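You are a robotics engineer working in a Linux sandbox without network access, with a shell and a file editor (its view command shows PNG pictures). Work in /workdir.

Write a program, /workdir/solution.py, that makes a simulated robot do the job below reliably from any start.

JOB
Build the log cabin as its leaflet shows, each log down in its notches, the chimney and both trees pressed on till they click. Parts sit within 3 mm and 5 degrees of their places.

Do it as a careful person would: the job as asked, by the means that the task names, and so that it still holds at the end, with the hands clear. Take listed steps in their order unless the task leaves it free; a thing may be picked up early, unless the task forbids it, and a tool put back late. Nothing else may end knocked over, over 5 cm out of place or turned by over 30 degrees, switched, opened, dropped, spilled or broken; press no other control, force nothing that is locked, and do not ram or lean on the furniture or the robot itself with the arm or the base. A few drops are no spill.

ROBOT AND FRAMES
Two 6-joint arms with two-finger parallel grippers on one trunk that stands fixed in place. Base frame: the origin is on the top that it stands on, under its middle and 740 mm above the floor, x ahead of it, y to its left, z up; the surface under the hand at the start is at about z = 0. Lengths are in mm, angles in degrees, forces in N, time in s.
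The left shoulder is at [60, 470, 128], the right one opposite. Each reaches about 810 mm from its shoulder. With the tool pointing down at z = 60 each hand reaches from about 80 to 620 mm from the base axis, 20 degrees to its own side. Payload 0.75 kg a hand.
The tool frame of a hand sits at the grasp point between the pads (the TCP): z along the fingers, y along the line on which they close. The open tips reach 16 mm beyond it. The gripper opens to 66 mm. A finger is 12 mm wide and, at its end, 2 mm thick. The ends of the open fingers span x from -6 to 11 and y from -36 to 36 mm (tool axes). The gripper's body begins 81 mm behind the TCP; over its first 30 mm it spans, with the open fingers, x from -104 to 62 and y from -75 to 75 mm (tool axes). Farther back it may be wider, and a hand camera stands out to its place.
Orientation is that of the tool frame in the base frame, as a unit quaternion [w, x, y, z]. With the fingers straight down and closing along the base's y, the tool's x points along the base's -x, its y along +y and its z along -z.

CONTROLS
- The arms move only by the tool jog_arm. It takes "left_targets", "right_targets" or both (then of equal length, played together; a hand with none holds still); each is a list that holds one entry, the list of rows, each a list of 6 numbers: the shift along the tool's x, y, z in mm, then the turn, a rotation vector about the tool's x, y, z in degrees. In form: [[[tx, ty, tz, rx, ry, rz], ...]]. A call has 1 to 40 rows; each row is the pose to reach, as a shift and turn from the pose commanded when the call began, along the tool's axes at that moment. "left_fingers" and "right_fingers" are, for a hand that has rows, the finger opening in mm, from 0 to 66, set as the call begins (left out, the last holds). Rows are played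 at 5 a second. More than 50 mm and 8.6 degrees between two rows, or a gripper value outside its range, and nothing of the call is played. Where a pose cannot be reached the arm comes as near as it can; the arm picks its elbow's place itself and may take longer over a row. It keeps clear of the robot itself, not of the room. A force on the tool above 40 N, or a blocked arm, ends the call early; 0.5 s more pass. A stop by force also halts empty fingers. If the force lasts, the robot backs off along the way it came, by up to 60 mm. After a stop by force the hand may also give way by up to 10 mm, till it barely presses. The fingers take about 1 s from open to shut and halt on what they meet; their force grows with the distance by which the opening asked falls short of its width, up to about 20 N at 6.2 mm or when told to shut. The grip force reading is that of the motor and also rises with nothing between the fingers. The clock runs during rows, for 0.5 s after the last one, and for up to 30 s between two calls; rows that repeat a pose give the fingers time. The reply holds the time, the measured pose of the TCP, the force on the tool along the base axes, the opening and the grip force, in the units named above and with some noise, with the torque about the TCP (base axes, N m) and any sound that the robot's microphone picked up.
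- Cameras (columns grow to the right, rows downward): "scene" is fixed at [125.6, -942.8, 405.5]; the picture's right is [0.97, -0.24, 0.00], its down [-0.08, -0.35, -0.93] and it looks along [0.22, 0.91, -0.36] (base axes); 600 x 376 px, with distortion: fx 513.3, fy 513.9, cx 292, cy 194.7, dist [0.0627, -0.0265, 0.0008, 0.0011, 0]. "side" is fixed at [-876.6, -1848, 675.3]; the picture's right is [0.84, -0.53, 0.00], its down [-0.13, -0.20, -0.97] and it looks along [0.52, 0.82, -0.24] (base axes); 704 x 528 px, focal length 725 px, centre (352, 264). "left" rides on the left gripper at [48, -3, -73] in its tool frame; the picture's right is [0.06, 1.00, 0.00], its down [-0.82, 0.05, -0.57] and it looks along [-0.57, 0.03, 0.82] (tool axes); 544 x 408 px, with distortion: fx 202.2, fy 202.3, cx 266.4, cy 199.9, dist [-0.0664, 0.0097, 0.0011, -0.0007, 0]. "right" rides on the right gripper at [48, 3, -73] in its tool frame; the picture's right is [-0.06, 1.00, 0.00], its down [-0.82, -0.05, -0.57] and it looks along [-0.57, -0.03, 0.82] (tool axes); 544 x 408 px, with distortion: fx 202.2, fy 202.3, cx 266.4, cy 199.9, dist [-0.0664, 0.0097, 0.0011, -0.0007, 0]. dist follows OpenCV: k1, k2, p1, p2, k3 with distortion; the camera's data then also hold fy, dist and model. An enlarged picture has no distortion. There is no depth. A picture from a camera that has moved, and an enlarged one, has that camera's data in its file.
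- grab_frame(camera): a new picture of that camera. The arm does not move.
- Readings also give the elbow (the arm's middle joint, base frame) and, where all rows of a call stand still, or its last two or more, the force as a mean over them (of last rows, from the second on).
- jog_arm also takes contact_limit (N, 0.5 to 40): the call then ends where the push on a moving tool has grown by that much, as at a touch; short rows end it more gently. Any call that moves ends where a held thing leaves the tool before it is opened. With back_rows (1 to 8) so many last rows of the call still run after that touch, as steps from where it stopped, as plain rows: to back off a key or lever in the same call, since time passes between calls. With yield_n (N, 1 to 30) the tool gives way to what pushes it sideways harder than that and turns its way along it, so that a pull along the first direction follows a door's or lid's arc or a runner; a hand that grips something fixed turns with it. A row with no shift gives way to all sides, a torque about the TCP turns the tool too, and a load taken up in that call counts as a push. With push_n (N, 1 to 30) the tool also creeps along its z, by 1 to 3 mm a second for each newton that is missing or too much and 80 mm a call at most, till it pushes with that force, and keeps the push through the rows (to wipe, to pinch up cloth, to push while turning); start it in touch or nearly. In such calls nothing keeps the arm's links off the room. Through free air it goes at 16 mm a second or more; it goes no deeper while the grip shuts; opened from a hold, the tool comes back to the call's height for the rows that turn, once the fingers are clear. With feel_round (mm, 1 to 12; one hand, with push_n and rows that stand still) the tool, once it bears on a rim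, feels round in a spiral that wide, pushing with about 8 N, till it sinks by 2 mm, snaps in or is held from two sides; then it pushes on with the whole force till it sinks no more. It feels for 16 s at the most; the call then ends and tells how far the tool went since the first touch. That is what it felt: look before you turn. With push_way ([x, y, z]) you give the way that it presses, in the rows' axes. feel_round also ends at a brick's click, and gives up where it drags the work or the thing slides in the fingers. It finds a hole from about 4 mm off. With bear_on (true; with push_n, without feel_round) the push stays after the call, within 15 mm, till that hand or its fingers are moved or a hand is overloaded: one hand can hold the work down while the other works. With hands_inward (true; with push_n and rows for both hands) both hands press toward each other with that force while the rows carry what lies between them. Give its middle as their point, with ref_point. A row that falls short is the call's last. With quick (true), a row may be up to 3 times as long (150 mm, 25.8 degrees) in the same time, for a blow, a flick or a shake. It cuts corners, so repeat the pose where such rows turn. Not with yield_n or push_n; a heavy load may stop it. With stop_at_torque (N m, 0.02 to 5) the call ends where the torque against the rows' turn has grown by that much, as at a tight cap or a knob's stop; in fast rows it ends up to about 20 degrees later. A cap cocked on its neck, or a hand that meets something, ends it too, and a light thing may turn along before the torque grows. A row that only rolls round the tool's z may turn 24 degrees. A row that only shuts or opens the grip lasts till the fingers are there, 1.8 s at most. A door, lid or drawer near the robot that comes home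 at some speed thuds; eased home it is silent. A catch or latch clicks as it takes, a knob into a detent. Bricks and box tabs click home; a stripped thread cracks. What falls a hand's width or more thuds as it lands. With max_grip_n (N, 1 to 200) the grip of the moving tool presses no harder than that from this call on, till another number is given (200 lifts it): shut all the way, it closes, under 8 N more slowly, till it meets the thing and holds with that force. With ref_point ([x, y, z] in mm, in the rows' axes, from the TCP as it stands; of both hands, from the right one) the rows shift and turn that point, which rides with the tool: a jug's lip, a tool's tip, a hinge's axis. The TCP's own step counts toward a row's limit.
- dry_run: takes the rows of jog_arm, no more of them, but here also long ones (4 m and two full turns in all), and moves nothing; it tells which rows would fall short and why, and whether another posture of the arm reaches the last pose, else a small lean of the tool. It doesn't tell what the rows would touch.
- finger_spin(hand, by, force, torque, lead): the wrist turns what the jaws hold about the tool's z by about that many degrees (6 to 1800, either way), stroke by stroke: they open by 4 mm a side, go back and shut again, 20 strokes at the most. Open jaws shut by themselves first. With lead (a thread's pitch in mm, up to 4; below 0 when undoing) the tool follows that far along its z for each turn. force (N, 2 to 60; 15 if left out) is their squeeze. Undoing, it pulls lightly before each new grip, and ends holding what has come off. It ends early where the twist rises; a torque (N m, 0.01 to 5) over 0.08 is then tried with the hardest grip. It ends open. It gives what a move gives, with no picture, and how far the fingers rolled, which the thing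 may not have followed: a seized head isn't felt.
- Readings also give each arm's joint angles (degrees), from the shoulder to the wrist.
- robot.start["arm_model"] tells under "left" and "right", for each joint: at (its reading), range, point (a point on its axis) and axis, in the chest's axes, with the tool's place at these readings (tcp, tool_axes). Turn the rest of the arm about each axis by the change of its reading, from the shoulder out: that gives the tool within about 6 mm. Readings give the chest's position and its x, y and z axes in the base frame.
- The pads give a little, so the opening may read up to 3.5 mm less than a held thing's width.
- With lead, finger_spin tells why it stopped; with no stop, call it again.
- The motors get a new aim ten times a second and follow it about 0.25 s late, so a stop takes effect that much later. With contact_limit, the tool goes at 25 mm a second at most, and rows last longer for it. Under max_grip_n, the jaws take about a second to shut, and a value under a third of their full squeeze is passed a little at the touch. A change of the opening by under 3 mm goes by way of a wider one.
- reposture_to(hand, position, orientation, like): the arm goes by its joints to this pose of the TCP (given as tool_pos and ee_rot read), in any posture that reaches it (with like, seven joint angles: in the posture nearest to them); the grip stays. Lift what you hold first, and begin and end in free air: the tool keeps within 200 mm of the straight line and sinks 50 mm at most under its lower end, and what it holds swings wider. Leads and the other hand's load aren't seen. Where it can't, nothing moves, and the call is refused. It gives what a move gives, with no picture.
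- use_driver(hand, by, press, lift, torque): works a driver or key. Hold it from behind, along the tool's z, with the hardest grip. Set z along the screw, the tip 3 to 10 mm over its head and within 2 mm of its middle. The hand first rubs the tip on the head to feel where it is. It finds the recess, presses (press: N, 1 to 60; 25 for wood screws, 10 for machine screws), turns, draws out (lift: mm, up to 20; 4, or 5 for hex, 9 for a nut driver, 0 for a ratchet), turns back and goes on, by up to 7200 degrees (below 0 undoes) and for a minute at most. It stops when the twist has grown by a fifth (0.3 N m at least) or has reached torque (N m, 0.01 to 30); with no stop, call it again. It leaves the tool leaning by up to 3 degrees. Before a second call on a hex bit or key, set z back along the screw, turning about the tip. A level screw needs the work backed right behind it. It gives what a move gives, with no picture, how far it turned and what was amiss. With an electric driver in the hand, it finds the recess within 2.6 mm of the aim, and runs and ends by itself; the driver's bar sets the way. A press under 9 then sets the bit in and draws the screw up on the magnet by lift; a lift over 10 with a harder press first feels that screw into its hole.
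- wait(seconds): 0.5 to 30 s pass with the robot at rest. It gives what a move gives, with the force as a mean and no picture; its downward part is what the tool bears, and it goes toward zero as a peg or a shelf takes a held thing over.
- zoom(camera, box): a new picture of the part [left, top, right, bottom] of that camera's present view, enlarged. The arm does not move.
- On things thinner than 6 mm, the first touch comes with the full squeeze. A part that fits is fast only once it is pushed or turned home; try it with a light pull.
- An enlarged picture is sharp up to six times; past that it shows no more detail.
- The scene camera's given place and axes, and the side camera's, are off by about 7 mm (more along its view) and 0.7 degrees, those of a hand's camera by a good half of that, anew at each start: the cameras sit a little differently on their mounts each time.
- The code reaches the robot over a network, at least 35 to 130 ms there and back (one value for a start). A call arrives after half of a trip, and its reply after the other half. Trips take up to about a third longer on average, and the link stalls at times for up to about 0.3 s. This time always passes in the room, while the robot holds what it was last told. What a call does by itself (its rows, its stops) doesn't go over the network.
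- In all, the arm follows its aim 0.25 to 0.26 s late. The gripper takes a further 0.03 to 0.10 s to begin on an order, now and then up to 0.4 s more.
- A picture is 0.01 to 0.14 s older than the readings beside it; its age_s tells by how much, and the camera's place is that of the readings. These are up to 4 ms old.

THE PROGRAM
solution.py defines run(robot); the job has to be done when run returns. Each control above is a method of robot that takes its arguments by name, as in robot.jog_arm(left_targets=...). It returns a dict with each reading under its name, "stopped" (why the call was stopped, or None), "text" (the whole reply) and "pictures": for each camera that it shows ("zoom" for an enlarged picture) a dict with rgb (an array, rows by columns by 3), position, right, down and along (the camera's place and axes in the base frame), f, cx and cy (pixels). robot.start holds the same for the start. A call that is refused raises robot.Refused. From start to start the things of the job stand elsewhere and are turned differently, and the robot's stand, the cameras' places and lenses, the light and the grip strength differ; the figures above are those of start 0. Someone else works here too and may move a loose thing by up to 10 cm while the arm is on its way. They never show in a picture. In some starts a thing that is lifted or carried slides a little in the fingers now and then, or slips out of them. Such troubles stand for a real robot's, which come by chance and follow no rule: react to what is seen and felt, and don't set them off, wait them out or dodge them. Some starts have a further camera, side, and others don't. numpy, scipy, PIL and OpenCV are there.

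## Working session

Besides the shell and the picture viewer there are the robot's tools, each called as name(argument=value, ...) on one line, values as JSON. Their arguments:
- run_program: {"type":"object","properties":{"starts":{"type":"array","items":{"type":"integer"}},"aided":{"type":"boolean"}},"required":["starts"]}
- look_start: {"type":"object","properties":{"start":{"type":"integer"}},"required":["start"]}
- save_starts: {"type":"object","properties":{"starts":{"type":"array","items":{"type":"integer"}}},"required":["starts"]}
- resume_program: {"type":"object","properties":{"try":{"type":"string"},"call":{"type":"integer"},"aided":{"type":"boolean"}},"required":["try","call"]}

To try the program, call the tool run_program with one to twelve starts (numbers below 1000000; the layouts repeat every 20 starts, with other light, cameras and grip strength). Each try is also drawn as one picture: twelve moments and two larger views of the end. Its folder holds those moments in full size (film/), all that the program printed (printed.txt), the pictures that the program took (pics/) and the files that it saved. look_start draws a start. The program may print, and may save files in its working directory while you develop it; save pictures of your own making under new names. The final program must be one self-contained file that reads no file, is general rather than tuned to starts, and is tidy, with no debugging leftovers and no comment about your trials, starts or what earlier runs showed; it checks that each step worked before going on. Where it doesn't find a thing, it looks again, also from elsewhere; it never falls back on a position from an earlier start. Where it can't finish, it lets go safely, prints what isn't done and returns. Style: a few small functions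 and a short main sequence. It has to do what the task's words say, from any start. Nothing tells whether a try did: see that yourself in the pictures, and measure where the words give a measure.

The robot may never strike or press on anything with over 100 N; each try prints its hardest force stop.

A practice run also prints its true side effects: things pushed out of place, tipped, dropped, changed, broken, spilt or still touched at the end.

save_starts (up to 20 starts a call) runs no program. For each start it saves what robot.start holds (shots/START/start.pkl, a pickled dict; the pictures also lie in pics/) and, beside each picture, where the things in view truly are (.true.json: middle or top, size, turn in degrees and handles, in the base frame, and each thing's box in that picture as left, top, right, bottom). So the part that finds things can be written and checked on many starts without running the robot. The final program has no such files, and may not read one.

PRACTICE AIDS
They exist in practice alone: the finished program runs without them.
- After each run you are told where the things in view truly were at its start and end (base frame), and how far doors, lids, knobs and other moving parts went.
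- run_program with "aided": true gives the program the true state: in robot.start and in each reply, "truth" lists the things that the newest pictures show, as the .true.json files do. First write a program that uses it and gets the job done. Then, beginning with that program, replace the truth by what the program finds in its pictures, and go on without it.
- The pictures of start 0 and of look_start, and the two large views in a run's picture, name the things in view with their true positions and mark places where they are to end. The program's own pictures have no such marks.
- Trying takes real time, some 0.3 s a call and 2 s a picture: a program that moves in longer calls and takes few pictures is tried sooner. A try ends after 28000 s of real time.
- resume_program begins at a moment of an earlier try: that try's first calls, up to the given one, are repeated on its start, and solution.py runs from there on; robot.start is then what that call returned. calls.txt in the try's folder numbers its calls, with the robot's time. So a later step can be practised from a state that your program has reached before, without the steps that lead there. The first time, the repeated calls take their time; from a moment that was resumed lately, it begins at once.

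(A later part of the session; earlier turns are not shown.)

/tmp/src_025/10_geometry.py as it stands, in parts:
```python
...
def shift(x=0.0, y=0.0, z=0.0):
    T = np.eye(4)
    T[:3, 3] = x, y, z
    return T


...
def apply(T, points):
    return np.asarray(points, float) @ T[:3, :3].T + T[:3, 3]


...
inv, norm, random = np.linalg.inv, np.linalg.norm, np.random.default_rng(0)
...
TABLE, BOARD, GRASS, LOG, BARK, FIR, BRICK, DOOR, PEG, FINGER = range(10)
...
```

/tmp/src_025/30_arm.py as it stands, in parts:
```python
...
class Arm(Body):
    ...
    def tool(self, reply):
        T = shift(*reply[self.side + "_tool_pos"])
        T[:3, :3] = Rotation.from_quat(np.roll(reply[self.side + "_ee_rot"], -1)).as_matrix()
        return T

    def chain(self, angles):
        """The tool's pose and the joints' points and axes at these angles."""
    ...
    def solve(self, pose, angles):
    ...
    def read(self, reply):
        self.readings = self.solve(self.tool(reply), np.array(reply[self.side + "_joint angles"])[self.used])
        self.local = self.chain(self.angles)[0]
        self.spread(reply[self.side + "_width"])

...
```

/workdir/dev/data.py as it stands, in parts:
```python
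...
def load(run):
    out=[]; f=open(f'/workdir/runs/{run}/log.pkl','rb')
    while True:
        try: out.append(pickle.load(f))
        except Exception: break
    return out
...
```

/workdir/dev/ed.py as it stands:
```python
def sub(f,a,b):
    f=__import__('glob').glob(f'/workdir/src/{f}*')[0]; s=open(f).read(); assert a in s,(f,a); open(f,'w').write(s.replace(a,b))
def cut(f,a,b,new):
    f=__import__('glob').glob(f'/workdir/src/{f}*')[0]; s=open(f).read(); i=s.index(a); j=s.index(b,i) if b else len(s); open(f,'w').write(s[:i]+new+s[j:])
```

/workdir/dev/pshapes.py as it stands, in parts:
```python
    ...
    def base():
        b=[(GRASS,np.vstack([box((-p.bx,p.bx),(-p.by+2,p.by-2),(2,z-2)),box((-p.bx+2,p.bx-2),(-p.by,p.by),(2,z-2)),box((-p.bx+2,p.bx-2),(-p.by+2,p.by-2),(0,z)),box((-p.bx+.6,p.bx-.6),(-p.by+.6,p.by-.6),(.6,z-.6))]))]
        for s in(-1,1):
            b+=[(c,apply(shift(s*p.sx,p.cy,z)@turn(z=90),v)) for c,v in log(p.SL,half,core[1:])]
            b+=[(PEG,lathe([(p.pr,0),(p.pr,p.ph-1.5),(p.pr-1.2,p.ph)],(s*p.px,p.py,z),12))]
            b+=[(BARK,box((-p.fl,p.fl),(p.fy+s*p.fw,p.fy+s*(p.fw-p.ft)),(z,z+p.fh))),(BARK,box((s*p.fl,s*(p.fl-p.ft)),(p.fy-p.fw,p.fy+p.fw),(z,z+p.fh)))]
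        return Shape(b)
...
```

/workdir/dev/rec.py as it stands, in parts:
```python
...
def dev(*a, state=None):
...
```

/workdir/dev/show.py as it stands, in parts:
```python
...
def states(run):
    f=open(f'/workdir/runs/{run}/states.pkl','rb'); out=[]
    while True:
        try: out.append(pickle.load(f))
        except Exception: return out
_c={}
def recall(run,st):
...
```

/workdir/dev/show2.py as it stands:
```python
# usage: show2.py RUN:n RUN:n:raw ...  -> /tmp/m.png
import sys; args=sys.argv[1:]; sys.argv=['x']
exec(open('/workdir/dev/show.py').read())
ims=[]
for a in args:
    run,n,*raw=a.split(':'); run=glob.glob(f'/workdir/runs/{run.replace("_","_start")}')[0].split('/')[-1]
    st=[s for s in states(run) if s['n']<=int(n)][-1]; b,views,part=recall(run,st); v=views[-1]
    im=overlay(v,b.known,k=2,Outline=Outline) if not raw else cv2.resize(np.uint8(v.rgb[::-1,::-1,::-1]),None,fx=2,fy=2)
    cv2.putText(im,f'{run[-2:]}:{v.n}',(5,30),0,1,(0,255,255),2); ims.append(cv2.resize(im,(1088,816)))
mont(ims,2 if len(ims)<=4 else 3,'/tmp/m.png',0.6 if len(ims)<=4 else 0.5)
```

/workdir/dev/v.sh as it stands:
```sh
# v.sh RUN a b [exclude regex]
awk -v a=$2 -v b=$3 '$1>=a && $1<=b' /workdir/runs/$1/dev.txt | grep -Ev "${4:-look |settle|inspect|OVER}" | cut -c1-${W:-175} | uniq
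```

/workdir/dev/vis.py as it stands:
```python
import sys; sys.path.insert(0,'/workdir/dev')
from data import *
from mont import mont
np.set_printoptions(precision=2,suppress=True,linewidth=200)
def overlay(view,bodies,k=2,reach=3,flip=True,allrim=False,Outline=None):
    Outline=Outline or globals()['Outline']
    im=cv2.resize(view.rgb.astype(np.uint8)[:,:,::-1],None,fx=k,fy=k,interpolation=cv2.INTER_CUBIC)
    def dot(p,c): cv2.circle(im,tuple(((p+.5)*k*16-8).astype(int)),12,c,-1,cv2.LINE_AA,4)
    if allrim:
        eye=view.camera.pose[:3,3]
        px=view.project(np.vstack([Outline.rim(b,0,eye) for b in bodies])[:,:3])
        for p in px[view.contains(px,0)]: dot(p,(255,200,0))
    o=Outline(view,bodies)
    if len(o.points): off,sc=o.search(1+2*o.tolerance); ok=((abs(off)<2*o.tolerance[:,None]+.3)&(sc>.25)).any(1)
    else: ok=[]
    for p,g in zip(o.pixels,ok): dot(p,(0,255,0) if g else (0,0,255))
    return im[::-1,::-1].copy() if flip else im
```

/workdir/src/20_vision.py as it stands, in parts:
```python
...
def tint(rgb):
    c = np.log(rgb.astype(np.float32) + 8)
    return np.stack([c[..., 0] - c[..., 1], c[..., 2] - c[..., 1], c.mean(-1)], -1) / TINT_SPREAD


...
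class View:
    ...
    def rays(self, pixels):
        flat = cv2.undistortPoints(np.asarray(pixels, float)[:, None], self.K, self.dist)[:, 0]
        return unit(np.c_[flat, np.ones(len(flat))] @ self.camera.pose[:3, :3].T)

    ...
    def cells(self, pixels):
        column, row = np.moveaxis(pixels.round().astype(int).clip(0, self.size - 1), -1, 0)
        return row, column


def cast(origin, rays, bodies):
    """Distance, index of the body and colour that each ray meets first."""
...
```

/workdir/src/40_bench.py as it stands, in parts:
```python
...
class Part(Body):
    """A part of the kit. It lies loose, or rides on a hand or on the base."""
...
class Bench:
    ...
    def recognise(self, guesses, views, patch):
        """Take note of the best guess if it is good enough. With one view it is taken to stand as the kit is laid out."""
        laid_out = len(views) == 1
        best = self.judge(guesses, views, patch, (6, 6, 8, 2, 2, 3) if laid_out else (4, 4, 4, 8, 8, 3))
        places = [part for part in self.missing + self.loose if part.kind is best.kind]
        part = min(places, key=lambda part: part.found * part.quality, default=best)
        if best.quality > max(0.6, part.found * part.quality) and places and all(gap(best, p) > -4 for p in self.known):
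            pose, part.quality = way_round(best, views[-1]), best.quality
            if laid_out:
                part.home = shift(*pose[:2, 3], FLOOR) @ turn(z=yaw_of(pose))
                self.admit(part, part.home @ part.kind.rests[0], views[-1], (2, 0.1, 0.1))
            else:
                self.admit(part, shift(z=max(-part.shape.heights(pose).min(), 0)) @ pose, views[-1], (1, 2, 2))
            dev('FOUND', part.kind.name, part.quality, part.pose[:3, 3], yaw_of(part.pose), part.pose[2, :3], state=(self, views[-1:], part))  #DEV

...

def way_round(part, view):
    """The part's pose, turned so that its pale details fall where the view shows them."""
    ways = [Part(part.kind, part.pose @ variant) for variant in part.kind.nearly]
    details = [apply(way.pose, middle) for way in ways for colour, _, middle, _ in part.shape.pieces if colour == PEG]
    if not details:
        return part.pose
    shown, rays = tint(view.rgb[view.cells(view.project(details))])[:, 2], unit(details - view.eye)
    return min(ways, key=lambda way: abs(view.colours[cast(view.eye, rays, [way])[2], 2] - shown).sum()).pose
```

```bash
cd /workdir; bash dev/v.sh 026_start19 380 760 "look |settle|inspect|travel|guess" | sed -n '/PLAN gable/,$p' | cut -c1-130 | head -90
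```

```text
 489  605 PLAN gable 0.69 left hold [3.25 .00 23.4] 33.00 z [.00 -.00 -1] [.00 -.00 -1] [-4 14 108 .00 58 -91] [49 31 67 .00 82 49
 499  622 GRIPPED 16.90 19.00 [1.07 .36 1.38 .03 .01 -.21]
 506  632 OVER [.40 -1.12 5.49 .11 -.11 -.10]
 510  636 OVER [-.34 .45 -.12 .20 -.05 .06]
 513  639 DOWN [-.03 .88 1.02 .20 -.06 .18] False
 517  643 PLACED gable [-.11 .36 .98 -.97 -.27 -.05]
 517  643 PLAN gable 1.80 right hold [1 .00 25.2] 33.00 z [.02 .34 -.94] [.34 -.00 -.94] [27 29 86 21 57 -72] [60 32 67 -18 72 65]
 527  660 GRIPPED 17.30 19.00 [.69 -.08 1.16 -.04 .18 .09]
 536  677 OVER [.84 -.05 1.1 -.02 .02 -.27]
 541  684 OVER [.66 1.65 2.22 .16 -.11 .07]
 546  691 OVER [-1.51 -.46 1.11 -.12 -.12 .24]
 551  698 OVER [-1.85 -.32 -1.92 -.27 .06 .06]
 554  700 OVER [.00 .10 .18 .24 .29 .01]
 557  702 DOWN [-.40 .36 1.58 .56 .00 .10] False
 561  706 PLACED gable [-.42 .48 1.14 -.42 -.23 .17]
 561  706 PLAN ridge pole 5.11 right hold [.19 .00 12.8] 28.00 z [.02 .50 -.86] [.01 .50 -.87] [.00 23 103 36 58 -109] [51 33 64 2
 571  725 GRIPPED 12.60 14.00 [.05 1.37 1.55 .04 .04 .24]
 578  734 OVER [-.35 -1.97 2.52 -.63 -.10 .36]
 583  741 OVER [-1.59 -.15 1.31 .31 .31 -.06]
 588  748 OVER [-.50 .58 1.58 -.35 -.11 -.16]
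 591  751 DOWN [-.34 .37 2 -.17 .15 -.03] False
 595  754 PLACED ridge pole [-.50 .05 .49 -.21 -.00 -.18]
 595  754 PLAN door 4.29 right hold [.00 -3 23.2] 48.00 z [.35 -.01 -.94] [.34 -.01 -.94] [55 12 112 -23 48 72] [69 41 61 -20 72 7
 603  768 GRIPPED 32.90 34.00 [-1.45 -.09 -.87 .02 -.14 .06]
 612  784 OVER [3.18 -1.03 -2.65 -1.96 -.39 .13]
 617  791 OVER [.63 1.18 -1.8 -.32 .14 .14]
 620  793 OVER [-.13 .34 .92 .24 .11 -.14]
 623  796 DOWN [-.43 -.08 1.57 .19 .19 -.01] False
 627  799 PLACED door [-.27 .09 -.38 .17 .27 -.31]
 627  799 PLAN roof 5.44 right hold [5.81 .00 66] 31.00 z [-.01 -.50 -.86] [.01 .50 -.87] [37 11 112 -24 78 -42] [50 31 64 21 62 1
 636  815 GRIPPED 17.40 17.00 [1.36 1.07 -.36 .00 .11 .11]
 645  833 OVER [.18 -.03 1.97 -.04 -.43 .16]
 650  840 OVER [2.02 -.94 -2.43 -.16 -.10 .17]
 655  847 OVER [-.02 .78 1.29 .04 .09 -.02]
 658  850 DOWN [.24 -.27 1.12 -.19 -.06 -.08] False
 662  853 PLACED roof [.22 -.64 .59 .33 -.12 -.09]
 662  853 PLAN chimney 2.03 right hold [-.87 .50 29.2] 35.00 z [.19 .28 -.94] [.18 .29 -.94] [36 -21 154 14 29 -30] [54 25 65 2 70
 673  875 GRIPPED 17.30 21.00 [1.37 1.08 .10 -.13 -.19 -.02]
 680  883 OVER [-.69 1.3 3.83 .07 -.25 .27]
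 685  890 OVER [-.36 .57 3.93 .20 .21 .00]
 690  896 OVER [-.41 -.94 1.46 .09 -.36 .06]
 695  903 OVER [.09 -.36 1.04 -.10 -.00 -.21]
 698  906 DOWN [.31 -.49 1.29 .06 .16 -.22] False
 699  924 PUSH 8 1 [.74 1.49 -1.93] [.79 -4.92 .37]
 700  941 PUSH 13 1 [.02 .36 -.49] [-.86 .02 -1.39]
 700  941 INTERRUPTED the chimney did not go down
 707  946 OVER [-2.65 .61 1.55 .03 -.27 .38]
 711  951 OVER [.09 .02 1.29 -.09 .17 -.18]
 714  953 DOWN [.94 -.35 1.83 -.35 .09 -.40] False
 715  971 PUSH 8 1 [.63 1.45 -1.83] [-.02 -2.62 -1.47]
 716  988 PUSH 13 1 [-.31 -.17 -.18] [.08 -.11 .07]
 716  988 INTERRUPTED the chimney did not go down
 723  993 OVER [-2.72 1.24 -12.1 -.79 -.75 -.01]
 727  998 OVER [.05 .14 1.49 .12 -.18 -.06]
 730 1000 DOWN [.65 -.19 3.66 -.03 -.08 .10] False
 731 1018 PUSH 8 1 [.88 1.44 -3.8] [-.23 -2.93 -1.15]
 732 1035 PUSH 13 1 [.34 .37 -.12] [.77 .38 1.64]
 732 1035 INTERRUPTED the chimney did not go down
 748 1070 FOUND chimney 1.00 [213 23.2 .21] 93.56 [.00 .00 1]
 748 1070 PLAN chimney 2.08 right hold [-.71 .71 29.2] 35.00 z [-.02 .34 -.94] [.25 .24 -.94] [70 28 92 12 43 -32] [56 26 65 -4 70
 759 1093 GRIPPED 17.50 21.00 [.13 .46 -.53 .01 .39 .18]
```

```bash
cd /workdir; python3 - <<'E'
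exec(open('/workdir/dev/lib.py').read())
L=load('026_start19')
for n in (673,696,699,700,701,715,716,731,732):
    name,kw,r=L[n]; t=r['text'].splitlines()
    print(n,{k:v for k,v in kw.items() if 'targ' not in k},r['right_tool_pos'],r['right_force'],r['right_width'],r['right_finger_force'],r['stopped'],[l for l in t if not l.startswith(('left_','right_','time','chest'))])
E
bash dev/v.sh 026_start19 760 1100 "look |settle|inspect|travel|guess|OVER" | cut -c1-120 | head -60
```

```text
673 {'right_fingers': 0.0} [232.4, -310.7, 41.4] [-0.3, -1.5, 8.5] 17.3 33.0 None ["right joints allow a turn about the tool's z of: [200.0, -150.0]"]
696 {} [377.2, -21.0, 188.0] [11.1, 16.6, 5.4] 17.3 33.2 None ["right joints allow a turn about the tool's z of: [170.0, -170.0]"]
699 {'push_way': [0.34246843280508515, -0.014137453344043746, 0.9394229638160726], 'push_n': 8, 'feel_round': 1} [378.4, -20.1, 186.1] [2.2, 2.0, 19.7] 16.9 33.1 None ["right joints allow a turn about the tool's z of: [170.0, -170.0]", 'the right tool went since the first touch: [0.5, 1.2, -1.0]']
700 {'push_way': [0.4217439750451797, -0.003837936649441977, 0.9067068378232105], 'push_n': 13, 'feel_round': 1} [378.5, -19.7, 185.8] [-2.8, -3.7, 12.4] 16.8 33.1 None ["right joints allow a turn about the tool's z of: [170.0, -170.0]", 'the right tool went since the first touch: [0.0, 0.3, -0.5]']
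701 {} [376.2, -21.6, 207.7] [-12.4, -15.5, -8.9] 16.8 33.2 None ["right joints allow a turn about the tool's z of: [170.0, -170.0]"]
715 {'push_way': [0.42421679977221, -0.02175067230903909, 0.9052994062988935], 'push_n': 8, 'feel_round': 1} [379.5, -20.9, 185.8] [2.7, 2.5, 18.3] 16.8 33.4 None ["right joints allow a turn about the tool's z of: [180.0, -170.0]", 'the right tool went since the first touch: [-0.1, 0.2, -0.4]']
716 {'push_way': [0.46560168218048553, -0.010646740261780873, 0.8849303478085158], 'push_n': 13, 'feel_round': 1} [379.2, -21.1, 185.6] [-8.5, -11.8, 12.0] 16.8 32.8 None ["right joints allow a turn about the tool's z of: [180.0, -170.0]", 'the right tool went since the first touch: [-0.3, -0.1, -0.2]']
731 {'push_way': [0.4614073290877628, -0.021486576577786732, 0.8869281840662546], 'push_n': 8, 'feel_round': 1} [379.9, -20.6, 185.4] [8.1, 10.8, 20.8] 16.8 32.4 None ["right joints allow a turn about the tool's z of: [180.0, -170.0]", 'the right tool went since the first touch: [0.2, 0.4, -0.3]']
732 {'push_way': [0.5065610784802531, -0.015244002060090021, 0.8620693093772189], 'push_n': 13, 'feel_round': 1} [380.1, -20.2, 185.1] [-6.1, -9.6, 12.8] 16.8 33.1 None ["right joints allow a turn about the tool's z of: [180.0, -170.0]", 'the right tool went since the first touch: [0.3, 0.4, -0.1]']
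 774 1112 DOWN [.08 -.11 4.17 .16 -.18 -.36] False
 775 1130 PUSH 8 1 [-1.08 .45 -4.15] [-.89 -4.97 -1.11]
 776 1147 PUSH 13 1 [-.08 -.13 -.59] [.05 .26 .15]
 776 1147 INTERRUPTED the chimney did not go down
 792 1164 DOWN [.40 -1.21 4.8 -.29 .02 -.10] False
 793 1182 PUSH 8 1 [.71 1.29 -4.98] [-.99 -2.56 -1.14]
 794 1199 PUSH 13 1 [.35 .25 -.42] [.74 -.22 1.69]
 794 1199 INTERRUPTED the chimney did not go down
 809 1214 DOWN [-.03 .00 5.8 .15 -.22 .05] False
 810 1232 PUSH 8 1 [-.78 -.45 -6.26] [-.91 -1.84 -1.45]
 811 1249 PUSH 13 1 [.23 .32 -.45] [.14 -.68 -.12]
 811 1249 INTERRUPTED the chimney did not go down
 827 1283 FOUND chimney 1.00 [279 23.9 19.5] -174.44 [.01 -.01 1]
 827 1283 PLAN chimney 2.76 right hold [-.97 .26 29.2] 35.00 z [.33 -.05 -.94] [.09 .33 -.94] [73 40 66 -20 72 88] [51 2
 836 1300 GRIPPED 17.00 21.00 [.77 .71 2.15 -.02 -.09 -.34]
 857 1330 DOWN [-.04 -.36 5.45 .13 -.45 -.21] False
 858 1348 PUSH 8 1 [-.42 -.26 -5.68] [1.52 -4.06 .26]
 859 1365 PUSH 13 1 [-.18 .24 -.08] [-.18 -.50 -1.23]
 859 1365 INTERRUPTED the chimney did not go down
 875 1383 DOWN [.45 .05 5.3 -.28 -.79 .15] False
 876 1401 PUSH 8 1 [.12 -.26 -5.2] [.51 -2.25 -.17]
 877 1418 PUSH 13 1 [.19 .17 -.02] [.55 -.24 .79]
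 877 1418 INTERRUPTED the chimney did not go down
 898 1442 DOWN [-1.43 .36 6.09 .24 .38 .30] False
 899 1460 PUSH 8 1 [1.05 1.12 -6.16] [.78 -2.4 .53]
 900 1476 PUSH 13 1 [-.23 -.21 -.07] [-.81 -.33 -1.57]
 900 1476 INTERRUPTED the chimney did not go down
 916 1514 FOUND chimney 1.00 [219 22.7 .16] -136.34 [-.01 .00 1]
 916 1514 PLAN chimney 2.38 right hold [-.50 .87 29.2] 35.00 z [.10 .33 -.94] [.30 .17 -.94] [72 27 93 1 40 -2] [57 27 6
 924 1530 GRIPPED 16.90 21.00 [1.47 .43 -.63 -.23 -.24 -1.01]
 948 1560 DOWN [-1.14 -.97 6.3 -.13 .13 -.31] False
 949 1578 PUSH 8 1 [-.31 1.11 -6.65] [-1.64 -4.35 -.61]
 950 1595 PUSH 13 1 [-.18 -.22 -.07] [.19 .18 1.2]
 950 1595 INTERRUPTED the chimney did not go down
 971 1621 DOWN [-.23 -.74 4.52 -.24 -.33 .25] False
 972 1639 PUSH 8 1 [.44 .36 -4.75] [-.94 -2.77 .46]
 973 1656 PUSH 13 1 [.12 .52 -.31] [.35 -.10 .38]
 973 1656 INTERRUPTED the chimney did not go down
 993 1677 DOWN [-1.52 -.30 6.47 .47 .25 .15] False
 994 1695 PUSH 8 1 [.46 1.48 -6.08] [-.47 -2.41 .41]
 995 1712 PUSH 13 1 [.04 .21 -.04] [-.59 -.08 -.86]
 995 1712 INTERRUPTED the chimney did not go down
1011 1748 FOUND chimney 1.00 [277 23.8 19.4] 171.82 [.00 -.00 1]
1011 1748 PLAN chimney 3.29 right hold [-1 .00 29.2] 35.00 z [.33 -.05 -.94] [.01 .34 -.94] [73 40 67 -21 72 88] [50 28 
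1022 1771 GRIPPED 17.40 21.00 [.14 -1.54 -.37 .20 -.06 -.27]
1046 1804 DOWN [-.42 .16 3.62 .29 -.02 -.28] False
1047 1822 PUSH 8 1 [.57 1.35 -4.3] [2.57 -4.27 -.53]
1048 1839 PUSH 13 1 [-.21 .09 -.33] [-.24 -.01 -.95]
1048 1839 INTERRUPTED the chimney did not go down
1067 1858 DOWN [.41 .27 5.97 .42 -.16 .26] False
1068 1876 PUSH 8 1 [-.68 -1.04 -6.06] [1.8 -3.65 -.18]
1069 1893 PUSH 13 1 [.25 .02 -.13] [.00 -.26 -.26]
1069 1893 INTERRUPTED the chimney did not go down
```

```bash
cd /workdir; python3 - <<'E'
import glob
for f in sorted(glob.glob('runs/02[0-6]*/dev.txt')):
    out=''
    for l in open(f):
        w=l.split()
        if w[2]=='PLAN' and w[3] in('chimney','tree'): out+=' | '+w[3][0]+w[5][0]; on=1
        elif w[2]=='PLAN': on=0
        if w[2]=='DOWN' and on: out+=f' D{w[5]}'
        if w[2]=='PUSH': out+=' P'+w[3]+'/'+l.split('[')[1].split(']')[0].split()[2]
        if w[2]=='SOUND' and 'snap' in l: out+=' *'
    print(f[5:16],out[:260])
E
```

```text
021_start45  | tr | tr D8.84 * P{'push_n':/-9 | tr | tr D8.9 * P{'push_n':/-8.79
021_start46  | tr | tl | tr | tr D4.48 P{'push_n':/-4.33 P{'push_n':/-.09 P{'push_n':/-.12 | tr | tr D3.89 * P{'push_n':/-4.22
021_start47  | tr | tr D8.96 D9.34 * P{'push_n':/-8.97 | tr | tr D4.07 * P{'push_n':/-4.11
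021_start48  | tr | tl | tr | tl | tr | tr | tl | tr | tl | tl | tl | tl | tr | tl | tl | tl | tr | tr D3.44 * P{'push_n':/-3.89 | tr | tr | tl D8.65 D7.25 * P{'push_n':/-8.99
023_start59 
023_start64 
023_start70 
023_start71 
024_start59 
024_start64  | cr D8.37 * P8/-8.23 | tr D8.02 * P8/-9.19 | tr D4.83 * P8/-5.59
024_start70 
024_start71 
025_start70  | cr | cr | cr D1.99 * P8/-1.44 | tr | tr D4.29 * P8/-4.09 | tr D3.9 * P8/-3.19
025_start71 
025_start72  | cr | cr | cl D5.05 * P8/-4.26 | tr | tr D3.78 * P8/-3.53 | tr D4.51 * P8/-3.82
025_start73  | cr D5.81 * P8/-5.07 | tr D8.03 * P8/-9.37 | tr D3.81 * P8/-4.51
026_start14  | cr D4.47 * P8/-4.51 | tr D9.76 D9.63 D9.14 * P8/-9.17 | tr D5.29 * P8/-5.14
026_start15  | cr D7.12 * P8/-6.51 | tr D3.87 * P8/-3.83 | tr D4.71 * P8/-4.52
026_start16  | cr D9.46 * P8/-8.88 | tr D4.9 * P8/-4.7 | tr D10.8 D9.58 * P8/-8.61
026_start17  | cr D5.61 * P8/-5.28 | tr D9.13 * P8/-9.32 | tr D2.53 * P8/-2.18
026_start18  | cr D4.97 * P8/-4.89 | tr D9.29 P8/-9.02 P13/-.77 D9.15 * P8/-8.95 | tr D10.4 D4.07 * P8/-3.79
026_start19  | cr D1.29 P8/-1.93 P13/-.49 D1.83 P8/-1.83 P13/-.18 D3.66 P8/-3.8 P13/-.12 | cr D4.17 P8/-4.15 P13/-.59 D4.8 P8/-4.98 P13/-.42 D5.8 P8/-6.26 P13/-.45 | cr D5.45 P8/-5.68 P13/-.08 D5.3 P8/-5.2 P13/-.02 D6.09 P8/-6.16 P13/-.07 | cr D6.3 P8/-6.65 P13/-.07 D4.52
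026_start22  | cr D3.55 * P8/-2.99 | tr D5.24 * P8/-5.75 | tr D5.24 * P8/-4.94
026_start24  | cr D8.03 * P8/-7.49 | tr D4.02 * P8/-4.14 | tr D7.07 * P8/-8.51
026_start25  | cr D2.34 * P8/-1.84 | tr D3.06 * P8/-3.02 | tr D3.25 * P8/-2.58
026_start26  | cr D4.27 * P8/-3.88 | tr D9.17 P8/-9.37 * P13/-.45 | tr D4.07 * P8/-3.97
026_start40  | cr D9.63 * P8/-9.17 | tr D6.13 * P8/-5.37 | tr D5.49 * P8/-5.19
026_start51  | cr D3.47 * P8/-2.94 | tr D4.71 * P8/-4.58 | tr D4.37 * P8/-4.19
```

```bash
cd /workdir; grep -n "FOUND roof\|FOUND door" runs/026_start19/dev.txt runs/026_start18/dev.txt; n=$(grep "FOUND roof" runs/026_start19/dev.txt | head -1 | awk '{print $1}'); OMP_NUM_THREADS=1 python3 dev/show2.py 026_19:$n 026_19:$n:raw 026_19:630 026_19:661 && echo ok
```

```text
runs/026_start19/dev.txt:79:  37   34 FOUND door 1.00 [342 -170 33.9] -92.14 [.00 .00 1]
runs/026_start19/dev.txt:90:  46   44 FOUND roof 0.94 [352 -355 9.06] 88.00 [.00 -.00 1]
runs/026_start18/dev.txt:57:  24   22 FOUND door 0.91 [316 -165 34.6] -94.19 [.00 -.00 1]
runs/026_start18/dev.txt:87:  41   39 FOUND roof 0.96 [342 -339 9.72] -92.40 [-.00 .00 1]
ok
```

View /tmp/m.png

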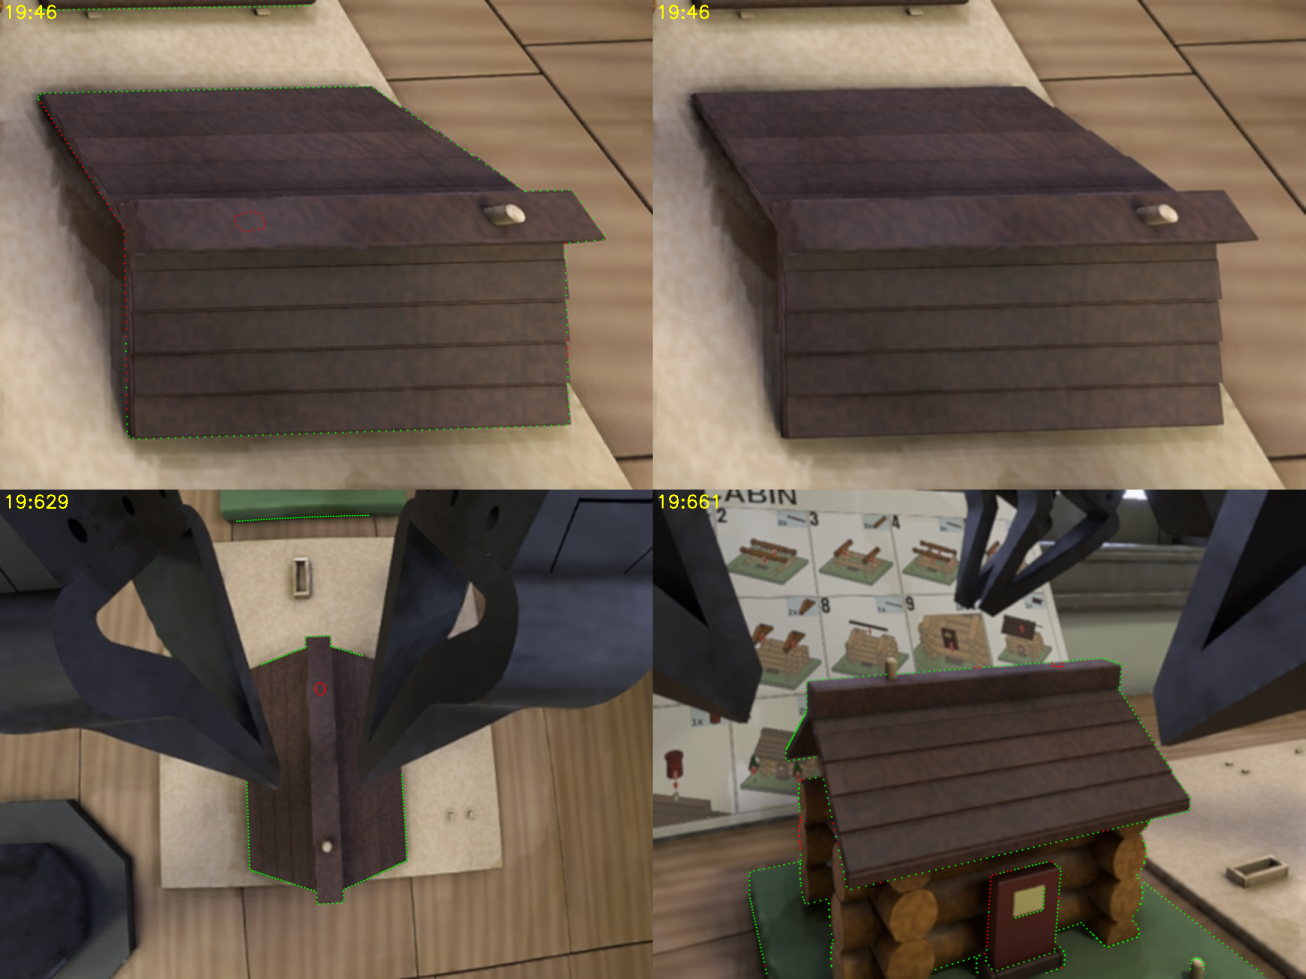

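```bash
cd /workdir; cat > /tmp/e.py <<'E'
exec(open('/workdir/dev/ed.py').read())
cut('40','def way_round(',None,'''def way_round(part, views):
    """The part's pose, turned so that its pale detail (a peg or a window) falls where the views show it."""
    ways, paleness = [Part(part.kind, part.pose @ variant) for variant in part.kind.nearly], 0
    for view in views if len(ways) > 1 else ():
        pixels = np.indices(view.size).reshape(2, -1).T
        expected = np.array([cast(view.eye, view.rays(pixels), [way, *view.grippers])[2] for way in ways])
        telling = (expected == PEG) & (expected == part.shape.colour).any(0)
        shown = tint(view.rgb[view.cells(pixels)])[:, 2] - view.colours[[PEG, part.shape.colour], 2].mean()
        paleness += np.array([np.percentile(shown[where], 85) if where.sum() > 8 else 0 for where in telling])
    dev('  pale', part.kind.name, np.array(paleness))  #DEV
    return ways[np.argmax(paleness)].pose
''')
sub('40','way_round(best, views[-1])','way_round(best, views)')
E
python3 /tmp/e.py; cat > /tmp/t.py <<'E'
import sys; A=sys.argv[1:]; sys.argv=['x']
exec(open('/workdir/dev/show.py').read())
for d in sorted(sum([glob.glob(f'/workdir/runs/{a}*') for a in A],[])):
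    run=d.split('/')[-1]; S=states(run)
    for l in open(d+'/dev.txt'):
        if 'FOUND roof' in l or ('FOUND door' in l and int(l.split()[0])>100):
            n=int(l.split()[0]); st=[s for s in S if s['n']<=n][-1]; b,views,part=recall(run,st)
            print(run,n,end=' '); t=time.time(); way_round(part,views)
E
export OMP_NUM_THREADS=1; (python3 /tmp/t.py 026 020 > /tmp/a.txt & python3 /tmp/t.py 025 024 023 019 > /tmp/b.txt; wait); cat /tmp/a.txt /tmp/b.txt | sed 's/_start/_/; s/  pale//' | paste - - -
```

```text
019_32 42  roof [2.45 .08]	019_33 53  roof [2.55 -.52]	019_35 43  roof [2.27 -.02]
019_36 46  roof [1.97 .42]	019_36 499  roof [3 .60]	019_37 39  roof [2.45 .13]
019_38 44  roof [2.17 -.27]	019_39 44  roof [2.56 .57]	019_44 42  roof [2.15 .20]
023_59 41  roof [2.07 -.03]	023_64 49  roof [2.66 -.19]	023_70 47  roof [2.23 .68]
023_71 39  roof [2.67 .30]	024_59 40  roof [1.97 .04]	024_64 52  roof [2.09 -.28]
024_64 664  door [1.75 -.65]	024_64 690  door [2.13 -1.18]	024_70 46  roof [1.99 .55]
024_71 39  roof [2.64 .29]	025_70 47  roof [2.08 .69]	025_70 860  door [2.68 -.61]
025_71 39  roof [2.7 .30]	025_72 42  roof [2.77 .47]	025_72 446  door [2.62 -.70]
025_72 1086  door [2.5 -.08]	025_73 43  roof [1.17 .11]	025_73 1096  door [2.67 -.31]
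025_73 1150  roof [3.05 .24]		Traceback (most recent call last):
  File "/tmp/t.py", line 4, in <module>
    run=d.split('/')[-1]; S=states(run)
                            ~~~~~~^^^^^
  File "<string>", line 5, in states
FileNotFoundError: [Errno 2] No such file or directory: '/workdir/runs/020_start37/states.pkl'
```

```bash
cd /workdir; python3 - <<'E'
import glob,re
for f in sorted(glob.glob('runs/01[6-9]*/dev.txt')+glob.glob('runs/02[0-6]*/dev.txt')):
    out='';on=0
    for l in open(f):
        w=l.split()
        if w[2]=='PLAN':
            on=w[3]=='door'
            if on: br=re.findall(r'\[(.*?)\]',l); pl=f" |{w[5][0]} h{br[0].split()[1]} z{br[2].split()[0]}"
        if on and w[2] in('DOWN','PLACED'):
            v=[float(x) for x in re.findall(r'\[(.*?)\]',l)[0].split()]
            out+=pl+(' %+.1f,%+.1f%s'%(v[0],v[1],'X' if v[2]>3.5 else '') if w[2]=='DOWN' else ' =%+.1f,%+.1f'%tuple(v[:2])); pl=''
    if out: print(f[5:8],f[14:16],out[:200])
E
```

```text
016 5/  |r h1 z-.94 -0.1,+0.1 =-0.5,-0.2
016 6/  |r h1 z-.94 -0.4,+1.1 =-0.5,+0.8
017 5/  |r h1 z-.94 +0.4,-0.1 =+0.6,-0.0
017 6/  |r h-5.11 z.94 -0.2,+0.5 =-0.6,-0.1
018 0/  |r h-4.24 z.98 +0.2,+1.7X -0.2,+0.9 =-0.7,-0.3
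018 21  |r h-4.24 z.98 -0.3,+0.1 =-0.6,-0.7
018 27  |r h-4.24 z.98 +0.3,+1.5X +0.1,+1.0 =-0.4,-0.1
018 28  |r h-5.11 z.94 -0.7,+0.9X -0.8,+0.0 =-0.9,-1.1
018 29  |r h-5.11 z.94 -2.4,+1.4X +0.1,+1.7X +0.2,+0.9 =-0.7,-0.4
018 30  |r h1 z-.94 -0.6,+0.2 =-0.8,-1.0
018 34  |r h-4.24 z.98 +1.0,+0.9 =+0.5,-0.1
019 32  |r h-3 z-.94 +0.4,+0.4 =+0.2,+0.1
019 33  |r h-9.11 z.94 -2.1,+0.8X +0.0,+1.1 =-0.6,+0.0
019 35  |r h-3 z-.94 -1.2,-0.1X -0.0,+0.3 =-0.4,-0.0
019 36  |r h-3 z-.94 +0.1,+0.3 =-0.0,-0.2
019 37  |r h-3 z-.94 -0.3,+0.2 =-0.7,-0.2
019 44  |r h-3 z-.94 +0.0,+0.5 =-0.1,-0.1
021 46  |l h3.25 z-1 +0.4,-0.2 =+0.8,-0.8
021 47  |l h9.11 z-.94 -1.0,-0.0 =-1.0,-0.1
024 64  |l h-3 z.34 -1.0,-0.0 =-0.6,-0.3
025 70  |l h-9.81 z.50 -0.5,-0.1 =-0.1,-0.2
025 72  |l h-8.24 z.17 -0.5,+0.2 =-0.2,-0.4
025 73  |l h-10.7 z.76 -0.8,+0.4 =-1.0,+0.5
026 14  |r h-9.11 z.34 -1.1,+0.4X -2.2,+1.2X -0.6,+0.1X -0.6,+0.3 =-0.6,+0.5
026 15  |r h-9.11 z.34 +0.8,+1.2 -1.6,+0.8X -0.6,+0.6X -0.3,+0.6X -2.3,+0.4X -0.7,+0.7X |l h-1.84 z.17 +0.3,-0.0 =+0.7,-0.2
026 16  |r h-9.11 z.34 -0.2,-0.3 =-0.5,-1.0
026 17  |r h-9.11 z.34 -0.7,+0.6X -0.6,+0.3X -0.4,+0.4X |l h-8.24 z.17 -0.0,+0.1 =+0.6,-0.3
026 18  |r h-3 z.34 -0.7,-0.3 =-0.9,-0.4
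026 19  |r h-3 z.34 -0.4,-0.1 =-0.3,+0.1
026 22  |r h-8.24 z.17 +1.1,+0.9 -0.3,+1.0X -0.2,+0.9X +0.8,+0.7 =+0.4,+0.2
026 24  |r h-9.81 z.50 +0.3,-0.0 =+0.1,-0.0
026 25  |r h-9.11 z.34 -0.1,+0.8 =-0.4,-0.3
026 26  |r h-9.11 z.34 +0.8,-0.0 =+0.7,-0.7
026 40  |r h-9.11 z.34 -0.9,+0.2X -1.5,-1.6X -0.4,+1.1X -0.2,+0.8 =-0.6,-0.2
026 51  |r h-9.81 z.50 -0.5,-0.8 =+0.3,-0.7
```

```bash
cd /workdir; OMP_NUM_THREADS=1 python3 /tmp/t.py 026 | sed 's/_start/_/; s/  pale//' | paste - - - -; python3 - <<'E'
import glob,re,numpy as np
R=[]
for f in sorted(glob.glob('runs/01[89]*/dev.txt')+glob.glob('runs/02[0-6]*/dev.txt')):
    on=0
    for l in open(f):
        w=l.split()
        if w[2]=='PLAN': on=w[3]=='door' and w[5]=='right'
        if on and w[2] in('DOWN','OVER'):
            v=np.array([float(x) for x in re.findall(r'\[(.*?)\]',l)[0].split()])
            foot=np.r_[v[0]-26*np.radians(v[4]),v[1]+26*np.radians(v[3])]
            if w[2]=='OVER': o=foot; oz=v[2]
            else: R.append((v[2]>3.5,*o,oz,*foot,v[5]))
R=np.array(R); np.set_printoptions(precision=1,suppress=True,linewidth=200)
for m in (0,1):
    r=R[R[:,0]==m][:,1:]; print('miss' if m else 'ok',len(r),r.mean(0).round(2).tolist(),r.std(0).round(2).tolist()); print(r.T[[0,1,3,4]])
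E
```

```text
026_14 41  roof [2.24 .32]	026_15 41  roof [2.68 .53]	026_15 576  door [1.35 -1.84]	026_16 40  roof [1.57 .42]
026_17 41  roof [2.54 .41]	026_17 504  door [1.56 -2.36]	026_18 41  roof [1.76 -.29]	026_19 46  roof [.45 3.4]
026_22 47  roof [2.43 -.67]	026_24 50  roof [2.85 -1.66]	026_25 39  roof [2.17 -.09]	026_26 43  roof [1.5 -.31]
026_40 44  roof [2.06 .49]	026_51 40  roof [2.27 -.07]	026_51 451  door [1.56 -1.62]	
ok 25 [0.01, 0.12, 0.01, 0.02, 0.33, -0.02] [0.41, 0.44, 0.91, 0.58, 0.57, 0.18]
[[-0.4 -0.2 -0.4 -0.3  0.6 -0.5  0.  -0.4  0.5 -0.   0.2 -0.8  0.6 -0.5  0.7  0.2  0.2 -0.2  0.7  0.2 -0.   0.2  0.3 -0.3 -0.2]
 [ 0.9 -0.7  0.4  0.6  0.6 -0.7  0.6 -0.3  0.7  0.1  0.  -0.6 -0.1 -0.1 -0.2 -0.  -0.   0.4 -0.2  0.7  0.3  0.2  0.4  0.1 -0.3]
 [-0.4 -0.3 -0.  -0.7  0.3 -0.6  1.1  0.4 -0.  -0.3  0.2 -0.4 -0.1 -0.6  0.9 -0.3 -0.8 -0.5  1.1  0.9  0.5 -0.   0.8 -0.2 -0.6]
 [ 0.7  0.3  1.2 -0.5  0.7 -0.3  0.8  0.   1.   0.2  0.2 -0.   0.6  0.4  1.3 -0.5 -0.3  0.   0.7  0.7  0.2  1.1 -0.1  0.8 -0.9]]
miss 23 [-0.27, 0.11, 0.2, -0.95, 0.45, 0.11] [0.56, 0.54, 0.61, 0.86, 0.81, 0.17]
[[-0.5 -0.1  0.6 -0.5  0.4 -0.1 -0.6 -1.6 -0.9  0.3 -0.3  0.2 -0.8 -0.5 -0.9 -0.2 -0.5 -0.1 -0.   1.1 -0.2 -0.3 -0.8]
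 [ 0.3  0.6  0.7  0.9  0.4  0.2 -0.2  1.2  0.2 -0.5 -0.6  0.2  0.5 -0.2  0.6  0.   0.2 -0.4 -0.4  0.4 -0.9 -0.9  0.1]
 [ 0.1  0.3 -0.7 -2.6  0.2 -2.3 -1.2 -1.1 -2.5 -0.6 -1.8 -0.4 -0.5 -2.4 -0.8 -0.8 -0.7 -0.4 -0.3 -0.2 -1.  -1.6 -0.5]
 [ 1.2 -0.7  0.3  1.4  1.7  0.4 -0.1 -0.5  1.   0.1  0.9  0.9  0.7  1.   0.5  0.8  0.5  0.5  0.8  1.  -0.9 -2.   0.8]]
```

```bash
cd /workdir; W=120 bash dev/v.sh 026_start14 420 552 "look |settle|inspect|travel|guess|GRIPPED"; W=150 bash dev/v.sh 026_start14 660 745 "look |settle|inspect|travel|guess|GRIPPED|OVER"; for r in 18 19 24; do grep -E "OVER|DOWN|INTERR|PLACED" runs/026_start$r/dev.txt | grep -B2 -E "INTERR.*(log|pole)" | cut -c1-100; done
```

```text
 422  543 PLACED long log [-1.72 1.02 -.50 .07 -.40 -.49]
 422  543 PLAN gable 0.64 left hold [3.25 .00 23.4] 33.00 z [-.00 -.00 -1] [.00 .00 -1] [-4 13 110 .00 57 89] [48 29 71 
 439  571 OVER [-.78 1.6 3.43 .52 -.12 -.10]
 442  574 OVER [.12 -.33 .56 -.26 -.10 -.06]
 445  576 DOWN [.12 -.44 .93 -.17 -.21 -.05] False
 449  580 PLACED gable [.62 -.27 .76 -.50 -.17 .12]
 449  580 PLAN gable 2.40 right hold [1 .00 25.2] 33.00 z [.08 .33 -.94] [.34 .03 -.94] [22 23 96 21 51 -67] [59 36 60 -
 467  611 OVER [-.32 .79 -6.31 -.36 .39 -.34]
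 472  618 OVER [1.74 -.17 1.26 .19 -.06 -.23]
 477  624 OVER [.91 1.1 -1.58 .33 .25 .04]
 481  629 OVER [-.61 .39 -1.31 .04 .01 -.03]
 484  631 DOWN [-.08 1.24 2.6 .52 .02 -.05] False
 488  636 PLACED gable [-.58 1.49 1.02 .05 -.09 .01]
 488  636 PLAN ridge pole 7.33 right hold [5.81 .00 9.54] 28.00 z [-.11 -.49 -.87] [-.04 .50 -.87] [22 27 97 -25 75 -44]
 504  664 OVER [-2.56 -.93 7.65 -.03 .33 .20]
 507  666 OVER [.34 .22 .25 -.16 -.15 -.15]
 510  669 DOWN [.61 2.03 .28 -.22 .01 -.21] False
 514  672 OVER [1.12 .74 -.82 -.29 -.67 .12]
 519  679 OVER [1.27 -.78 -2.62 -.23 -.21 .18]
 524  686 OVER [-.48 1.16 3.84 .08 -.02 -.13]
 529  693 OVER [.26 -2.27 -.53 -.03 .20 -.12]
 534  700 OVER [.81 1.65 -1.38 .23 .04 -.06]
 540  710 DOWN [.05 1.74 .18 -.30 .03 .00] False
 544  713 OVER [-1.03 .33 -.10 -.09 -.51 .12]
 549  720 OVER [.50 .08 -1.23 -.14 -.15 .04]
 552  723 DOWN [.31 .59 1.89 -.07 .03 -.13] False
 662  867 DOWN [-.62 .31 1.09 .17 -.05 -.10] False
 666  870 PLACED door [-.59 .48 -.12 .04 .24 -.23]
 666  870 PLAN roof 7.18 right hold [6.35 .00 64.7] 31.00 z [.15 .62 -.77] [-.05 .64 -.77] [-9 -9 142 51 56 61] [48 33 65 34 57 121]
 699  927 DOWN [-1.1 -.35 2 .19 -.03 -.04] False
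 703  931 PLACED roof [-1.37 .33 .85 .18 -.05 .20]
 703  931 PLAN chimney 4.14 right hold [.13 -.13 29.3] 35.00 z [.01 .50 -.87] [.32 .38 -.87] [22 -20 157 45 41 -102] [55 24 71 -3 56 6]
 736  979 DOWN [-.58 .74 4.47 -.09 -.33 -.20] False
 737  981 STOP stopped in row 7 (right hand): it sank and bears again, or is held from two sides; the commanded pose is now the measured one
 737  981 SOUND heard: snap
 737  981 PUSH 8 1 [1.46 .62 -4.51] [.03 -.76 -.30]
 741  984 PLACED chimney [.12 .80 .98 .56 -.47 .16]
 741  984 PLAN tree 5.33 right hold [2.91 -5.04 23] 44.00 z [-.00 -.50 -.87] [.41 .28 -.87] [66 28 93 -12 86 -20] [75 44 63 -24 52 -128]
 170  207 OVER [.59 -.48 -.72 -.03 .04 .11]
 173  210 DOWN [.96 -.90 4.24 -.46 -.48 .07] False
 173  210 INTERRUPTED the short log did not go down
 202  248 OVER [-.36 -.35 .89 -.13 -.14 -.19]
 205  250 DOWN [1.53 -1.56 6.94 -.51 -.30 -.11] False
 205  250 INTERRUPTED the short log did not go down
--
 237  285 OVER [-.82 -.01 -1.36 .12 .35 -.07]
 240  287 DOWN [-.08 -1 7.17 -.01 1 -.42] False
 240  287 INTERRUPTED the short log did not go down
 460  592 OVER [.44 .12 -1.1 -.16 -.15 .13]
 463  595 DOWN [.66 .74 3.52 -.08 .13 -.17] False
 463  595 INTERRUPTED the ridge pole did not go down
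```

```bash
cd /workdir; cat > /tmp/t.py <<'E'
import sys,re; sys.argv=['x']
exec(open('/workdir/dev/show.py').read())
D=[]
for d in sorted(glob.glob('/workdir/runs/026*')):
    run=d.split('/')[-1]; S=states(run); b,_,_=recall(run,S[-1]); L=_c[run][0]
    print(run[-2:],' '.join('%+.1f,%+.1f'%tuple((inv(b.base.pose)@s.part.pose)[:2,3]-(inv(b.base.pose)@s.pose)[:2,3]) for s in b.seats[6:15]))
    for l in open(d+'/dev.txt'):
        w=l.split()
        if w[2]=='PLAN': kind=w[3]; side='left' if ' left ' in l else 'right'; k=0
        if w[2]=='settle': k=1
        if w[2] in('DOWN','OVER'):
            v=np.array([float(x) for x in re.findall(r'\[(.*?)\]',l)[0].split()]); n=int(w[0])
            if kind in('short','gable'): v[:2]=-v[1],v[0]
            while L[n][0]!='jog_arm': n-=1
            a=b.arms[side=='right']; q=a.solve(a.tool(L[n][2]),np.array(L[n][2][side+'_joint angles'])[a.used]); p=apply(inv(b.base.pose),a.chain(q+a.bias.sum(0))[0][:3,3])
            if w[2]=='OVER': o,po,qo=v,p,q
            else:
                goal=a.solve(shift(z=(p-po)[2])@a.chain(qo+a.bias.sum(0))[0],qo)-a.bias.sum(0)
                D.append((side,kind,run,n,np.r_[(v-o)[:2],(p-po),v[2],k],q-goal,goal-qo,q)); k=0
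pickle.dump(D,open('/tmp/D.pkl','wb'))
for side in('left','right'):
  for kind in('long','short','gable','ridge','door','roof','chimney','tree'):
    r=np.array([x[4] for x in D if x[:2]==(side,kind)])
    if len(r): print(side,kind,len(r),'vis',r[:,:2].mean(0).round(2),r[:,:2].std(0).round(2),'read',r[:,2:4].mean(0).round(2),r[:,2:4].std(0).round(2),'diff sd',(r[:,:2]-r[:,2:4]).std(0).round(2),'z',np.median(r[:,5]))
E
OMP_NUM_THREADS=1 python3 /tmp/t.py
```

```text
14 -0.5,-1.3 -0.9,+0.1 -1.8,+2.5 -1.3,+1.3 -1.5,+1.4 -2.2,+2.3 -0.2,+0.8 -1.0,+0.2 -1.2,+1.6
15 -0.4,-0.9 +0.6,-0.7 -0.5,+1.3 +0.1,+0.8 -1.4,+1.1 +0.3,-0.1 -1.3,+1.2 +0.3,-0.5 -0.6,+0.2
16 +1.4,-0.2 -0.5,-1.1 +0.2,-0.2 +0.2,+0.8 +0.8,+1.3 -0.7,-0.3 -0.5,+0.7 -0.6,-1.0 -1.7,+0.1
17 +0.0,-0.6 +0.8,+0.2 +0.1,-0.0 +0.7,-0.0 -0.2,-0.3 -0.1,-1.3 -0.3,-1.3 +0.4,-0.6 +1.0,-1.0
18 +1.3,-0.7 -0.1,+0.3 -0.4,+1.3 +0.7,+0.4 +0.0,+0.0 -0.3,+0.6 -0.7,-0.4 -1.2,-0.8 +0.5,+0.0
19 +0.1,-0.8 +0.4,-2.8 -1.7,+0.1 +1.1,-2.4 -0.8,+0.1 -0.8,-0.8 -0.5,+0.5 +0.2,-1.3 +3.1,-2.5
22 +0.0,-1.2 +0.9,-0.3 -0.7,+0.5 +0.7,+0.2 -0.3,+0.0 +0.1,+0.2 +0.1,-0.6 -0.2,-0.6 +1.4,-0.7
24 +1.0,-0.8 +2.1,+0.9 +1.7,-0.5 +0.4,+0.9 +1.8,+1.0 +0.3,+0.0 +0.1,+0.3 -0.9,-0.3 +0.9,-0.4
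25 +1.8,-0.7 -0.1,-0.5 -0.1,-0.2 +0.1,-0.9 +0.2,+0.4 -0.5,+0.1 -0.9,-0.7 -1.0,-1.1 +0.9,-0.1
26 +0.2,-2.4 +0.6,-0.1 -0.0,-0.6 +1.4,-0.8 +1.5,+0.9 +0.2,+1.3 -1.1,+1.0 +0.5,-0.8 +0.7,+0.4
40 -0.7,+0.1 -0.4,+0.9 -0.2,+1.0 +0.6,+1.5 +0.2,+2.0 +0.0,+0.6 +0.3,+1.7 -1.2,-1.0 -1.1,+0.9
51 +0.2,-0.2 +0.3,-0.2 +0.1,+1.4 +1.0,+0.7 +1.4,-0.4 -0.5,+0.6 +0.3,+0.3 +0.5,-0.6 +1.5,-0.2
left long 79 vis [0.18 0.17] [0.64 0.47] read [0.15 0.12] [0.54 0.49] diff sd [0.42 0.19] z 0.88
left short 59 vis [0.22 0.08] [0.73 0.57] read [0.2  0.11] [0.69 0.55] diff sd [0.19 0.37] z 1.18
left gable 12 vis [0.19 0.34] [0.48 0.34] read [0.1  0.29] [0.57 0.22] diff sd [0.15 0.18] z 0.965
left door 2 vis [0.05 0.16] [0.16 0.01] read [-0.04  0.25] [0.06 0.12] diff sd [0.1  0.11] z 0.895
right gable 13 vis [-0.18  0.1 ] [0.48 0.43] read [-0.17  0.06] [0.46 0.37] diff sd [0.2  0.22] z 1.03
right ridge 16 vis [-0.17  0.34] [0.33 0.61] read [-0.15  0.22] [0.3  0.73] diff sd [0.2  0.28] z 1.01
right door 28 vis [-0.34  0.4 ] [0.65 0.58] read [-0.27  0.36] [0.62 0.52] diff sd [0.19 0.28] z 6.359999999999999
right roof 17 vis [-0.56 -0.61] [0.66 0.57] read [-0.48 -0.48] [0.58 0.5 ] diff sd [0.26 0.33] z 1.56
right chimney 25 vis [-0.07 -0.02] [0.58 0.52] read [-0.1   0.02] [0.62 0.46] diff sd [0.24 0.21] z 4.97
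right tree 27 vis [-0.35 -0.16] [0.67 0.76] read [-0.2  -0.04] [0.56 0.72] diff sd [0.26 0.35] z 5.29
```

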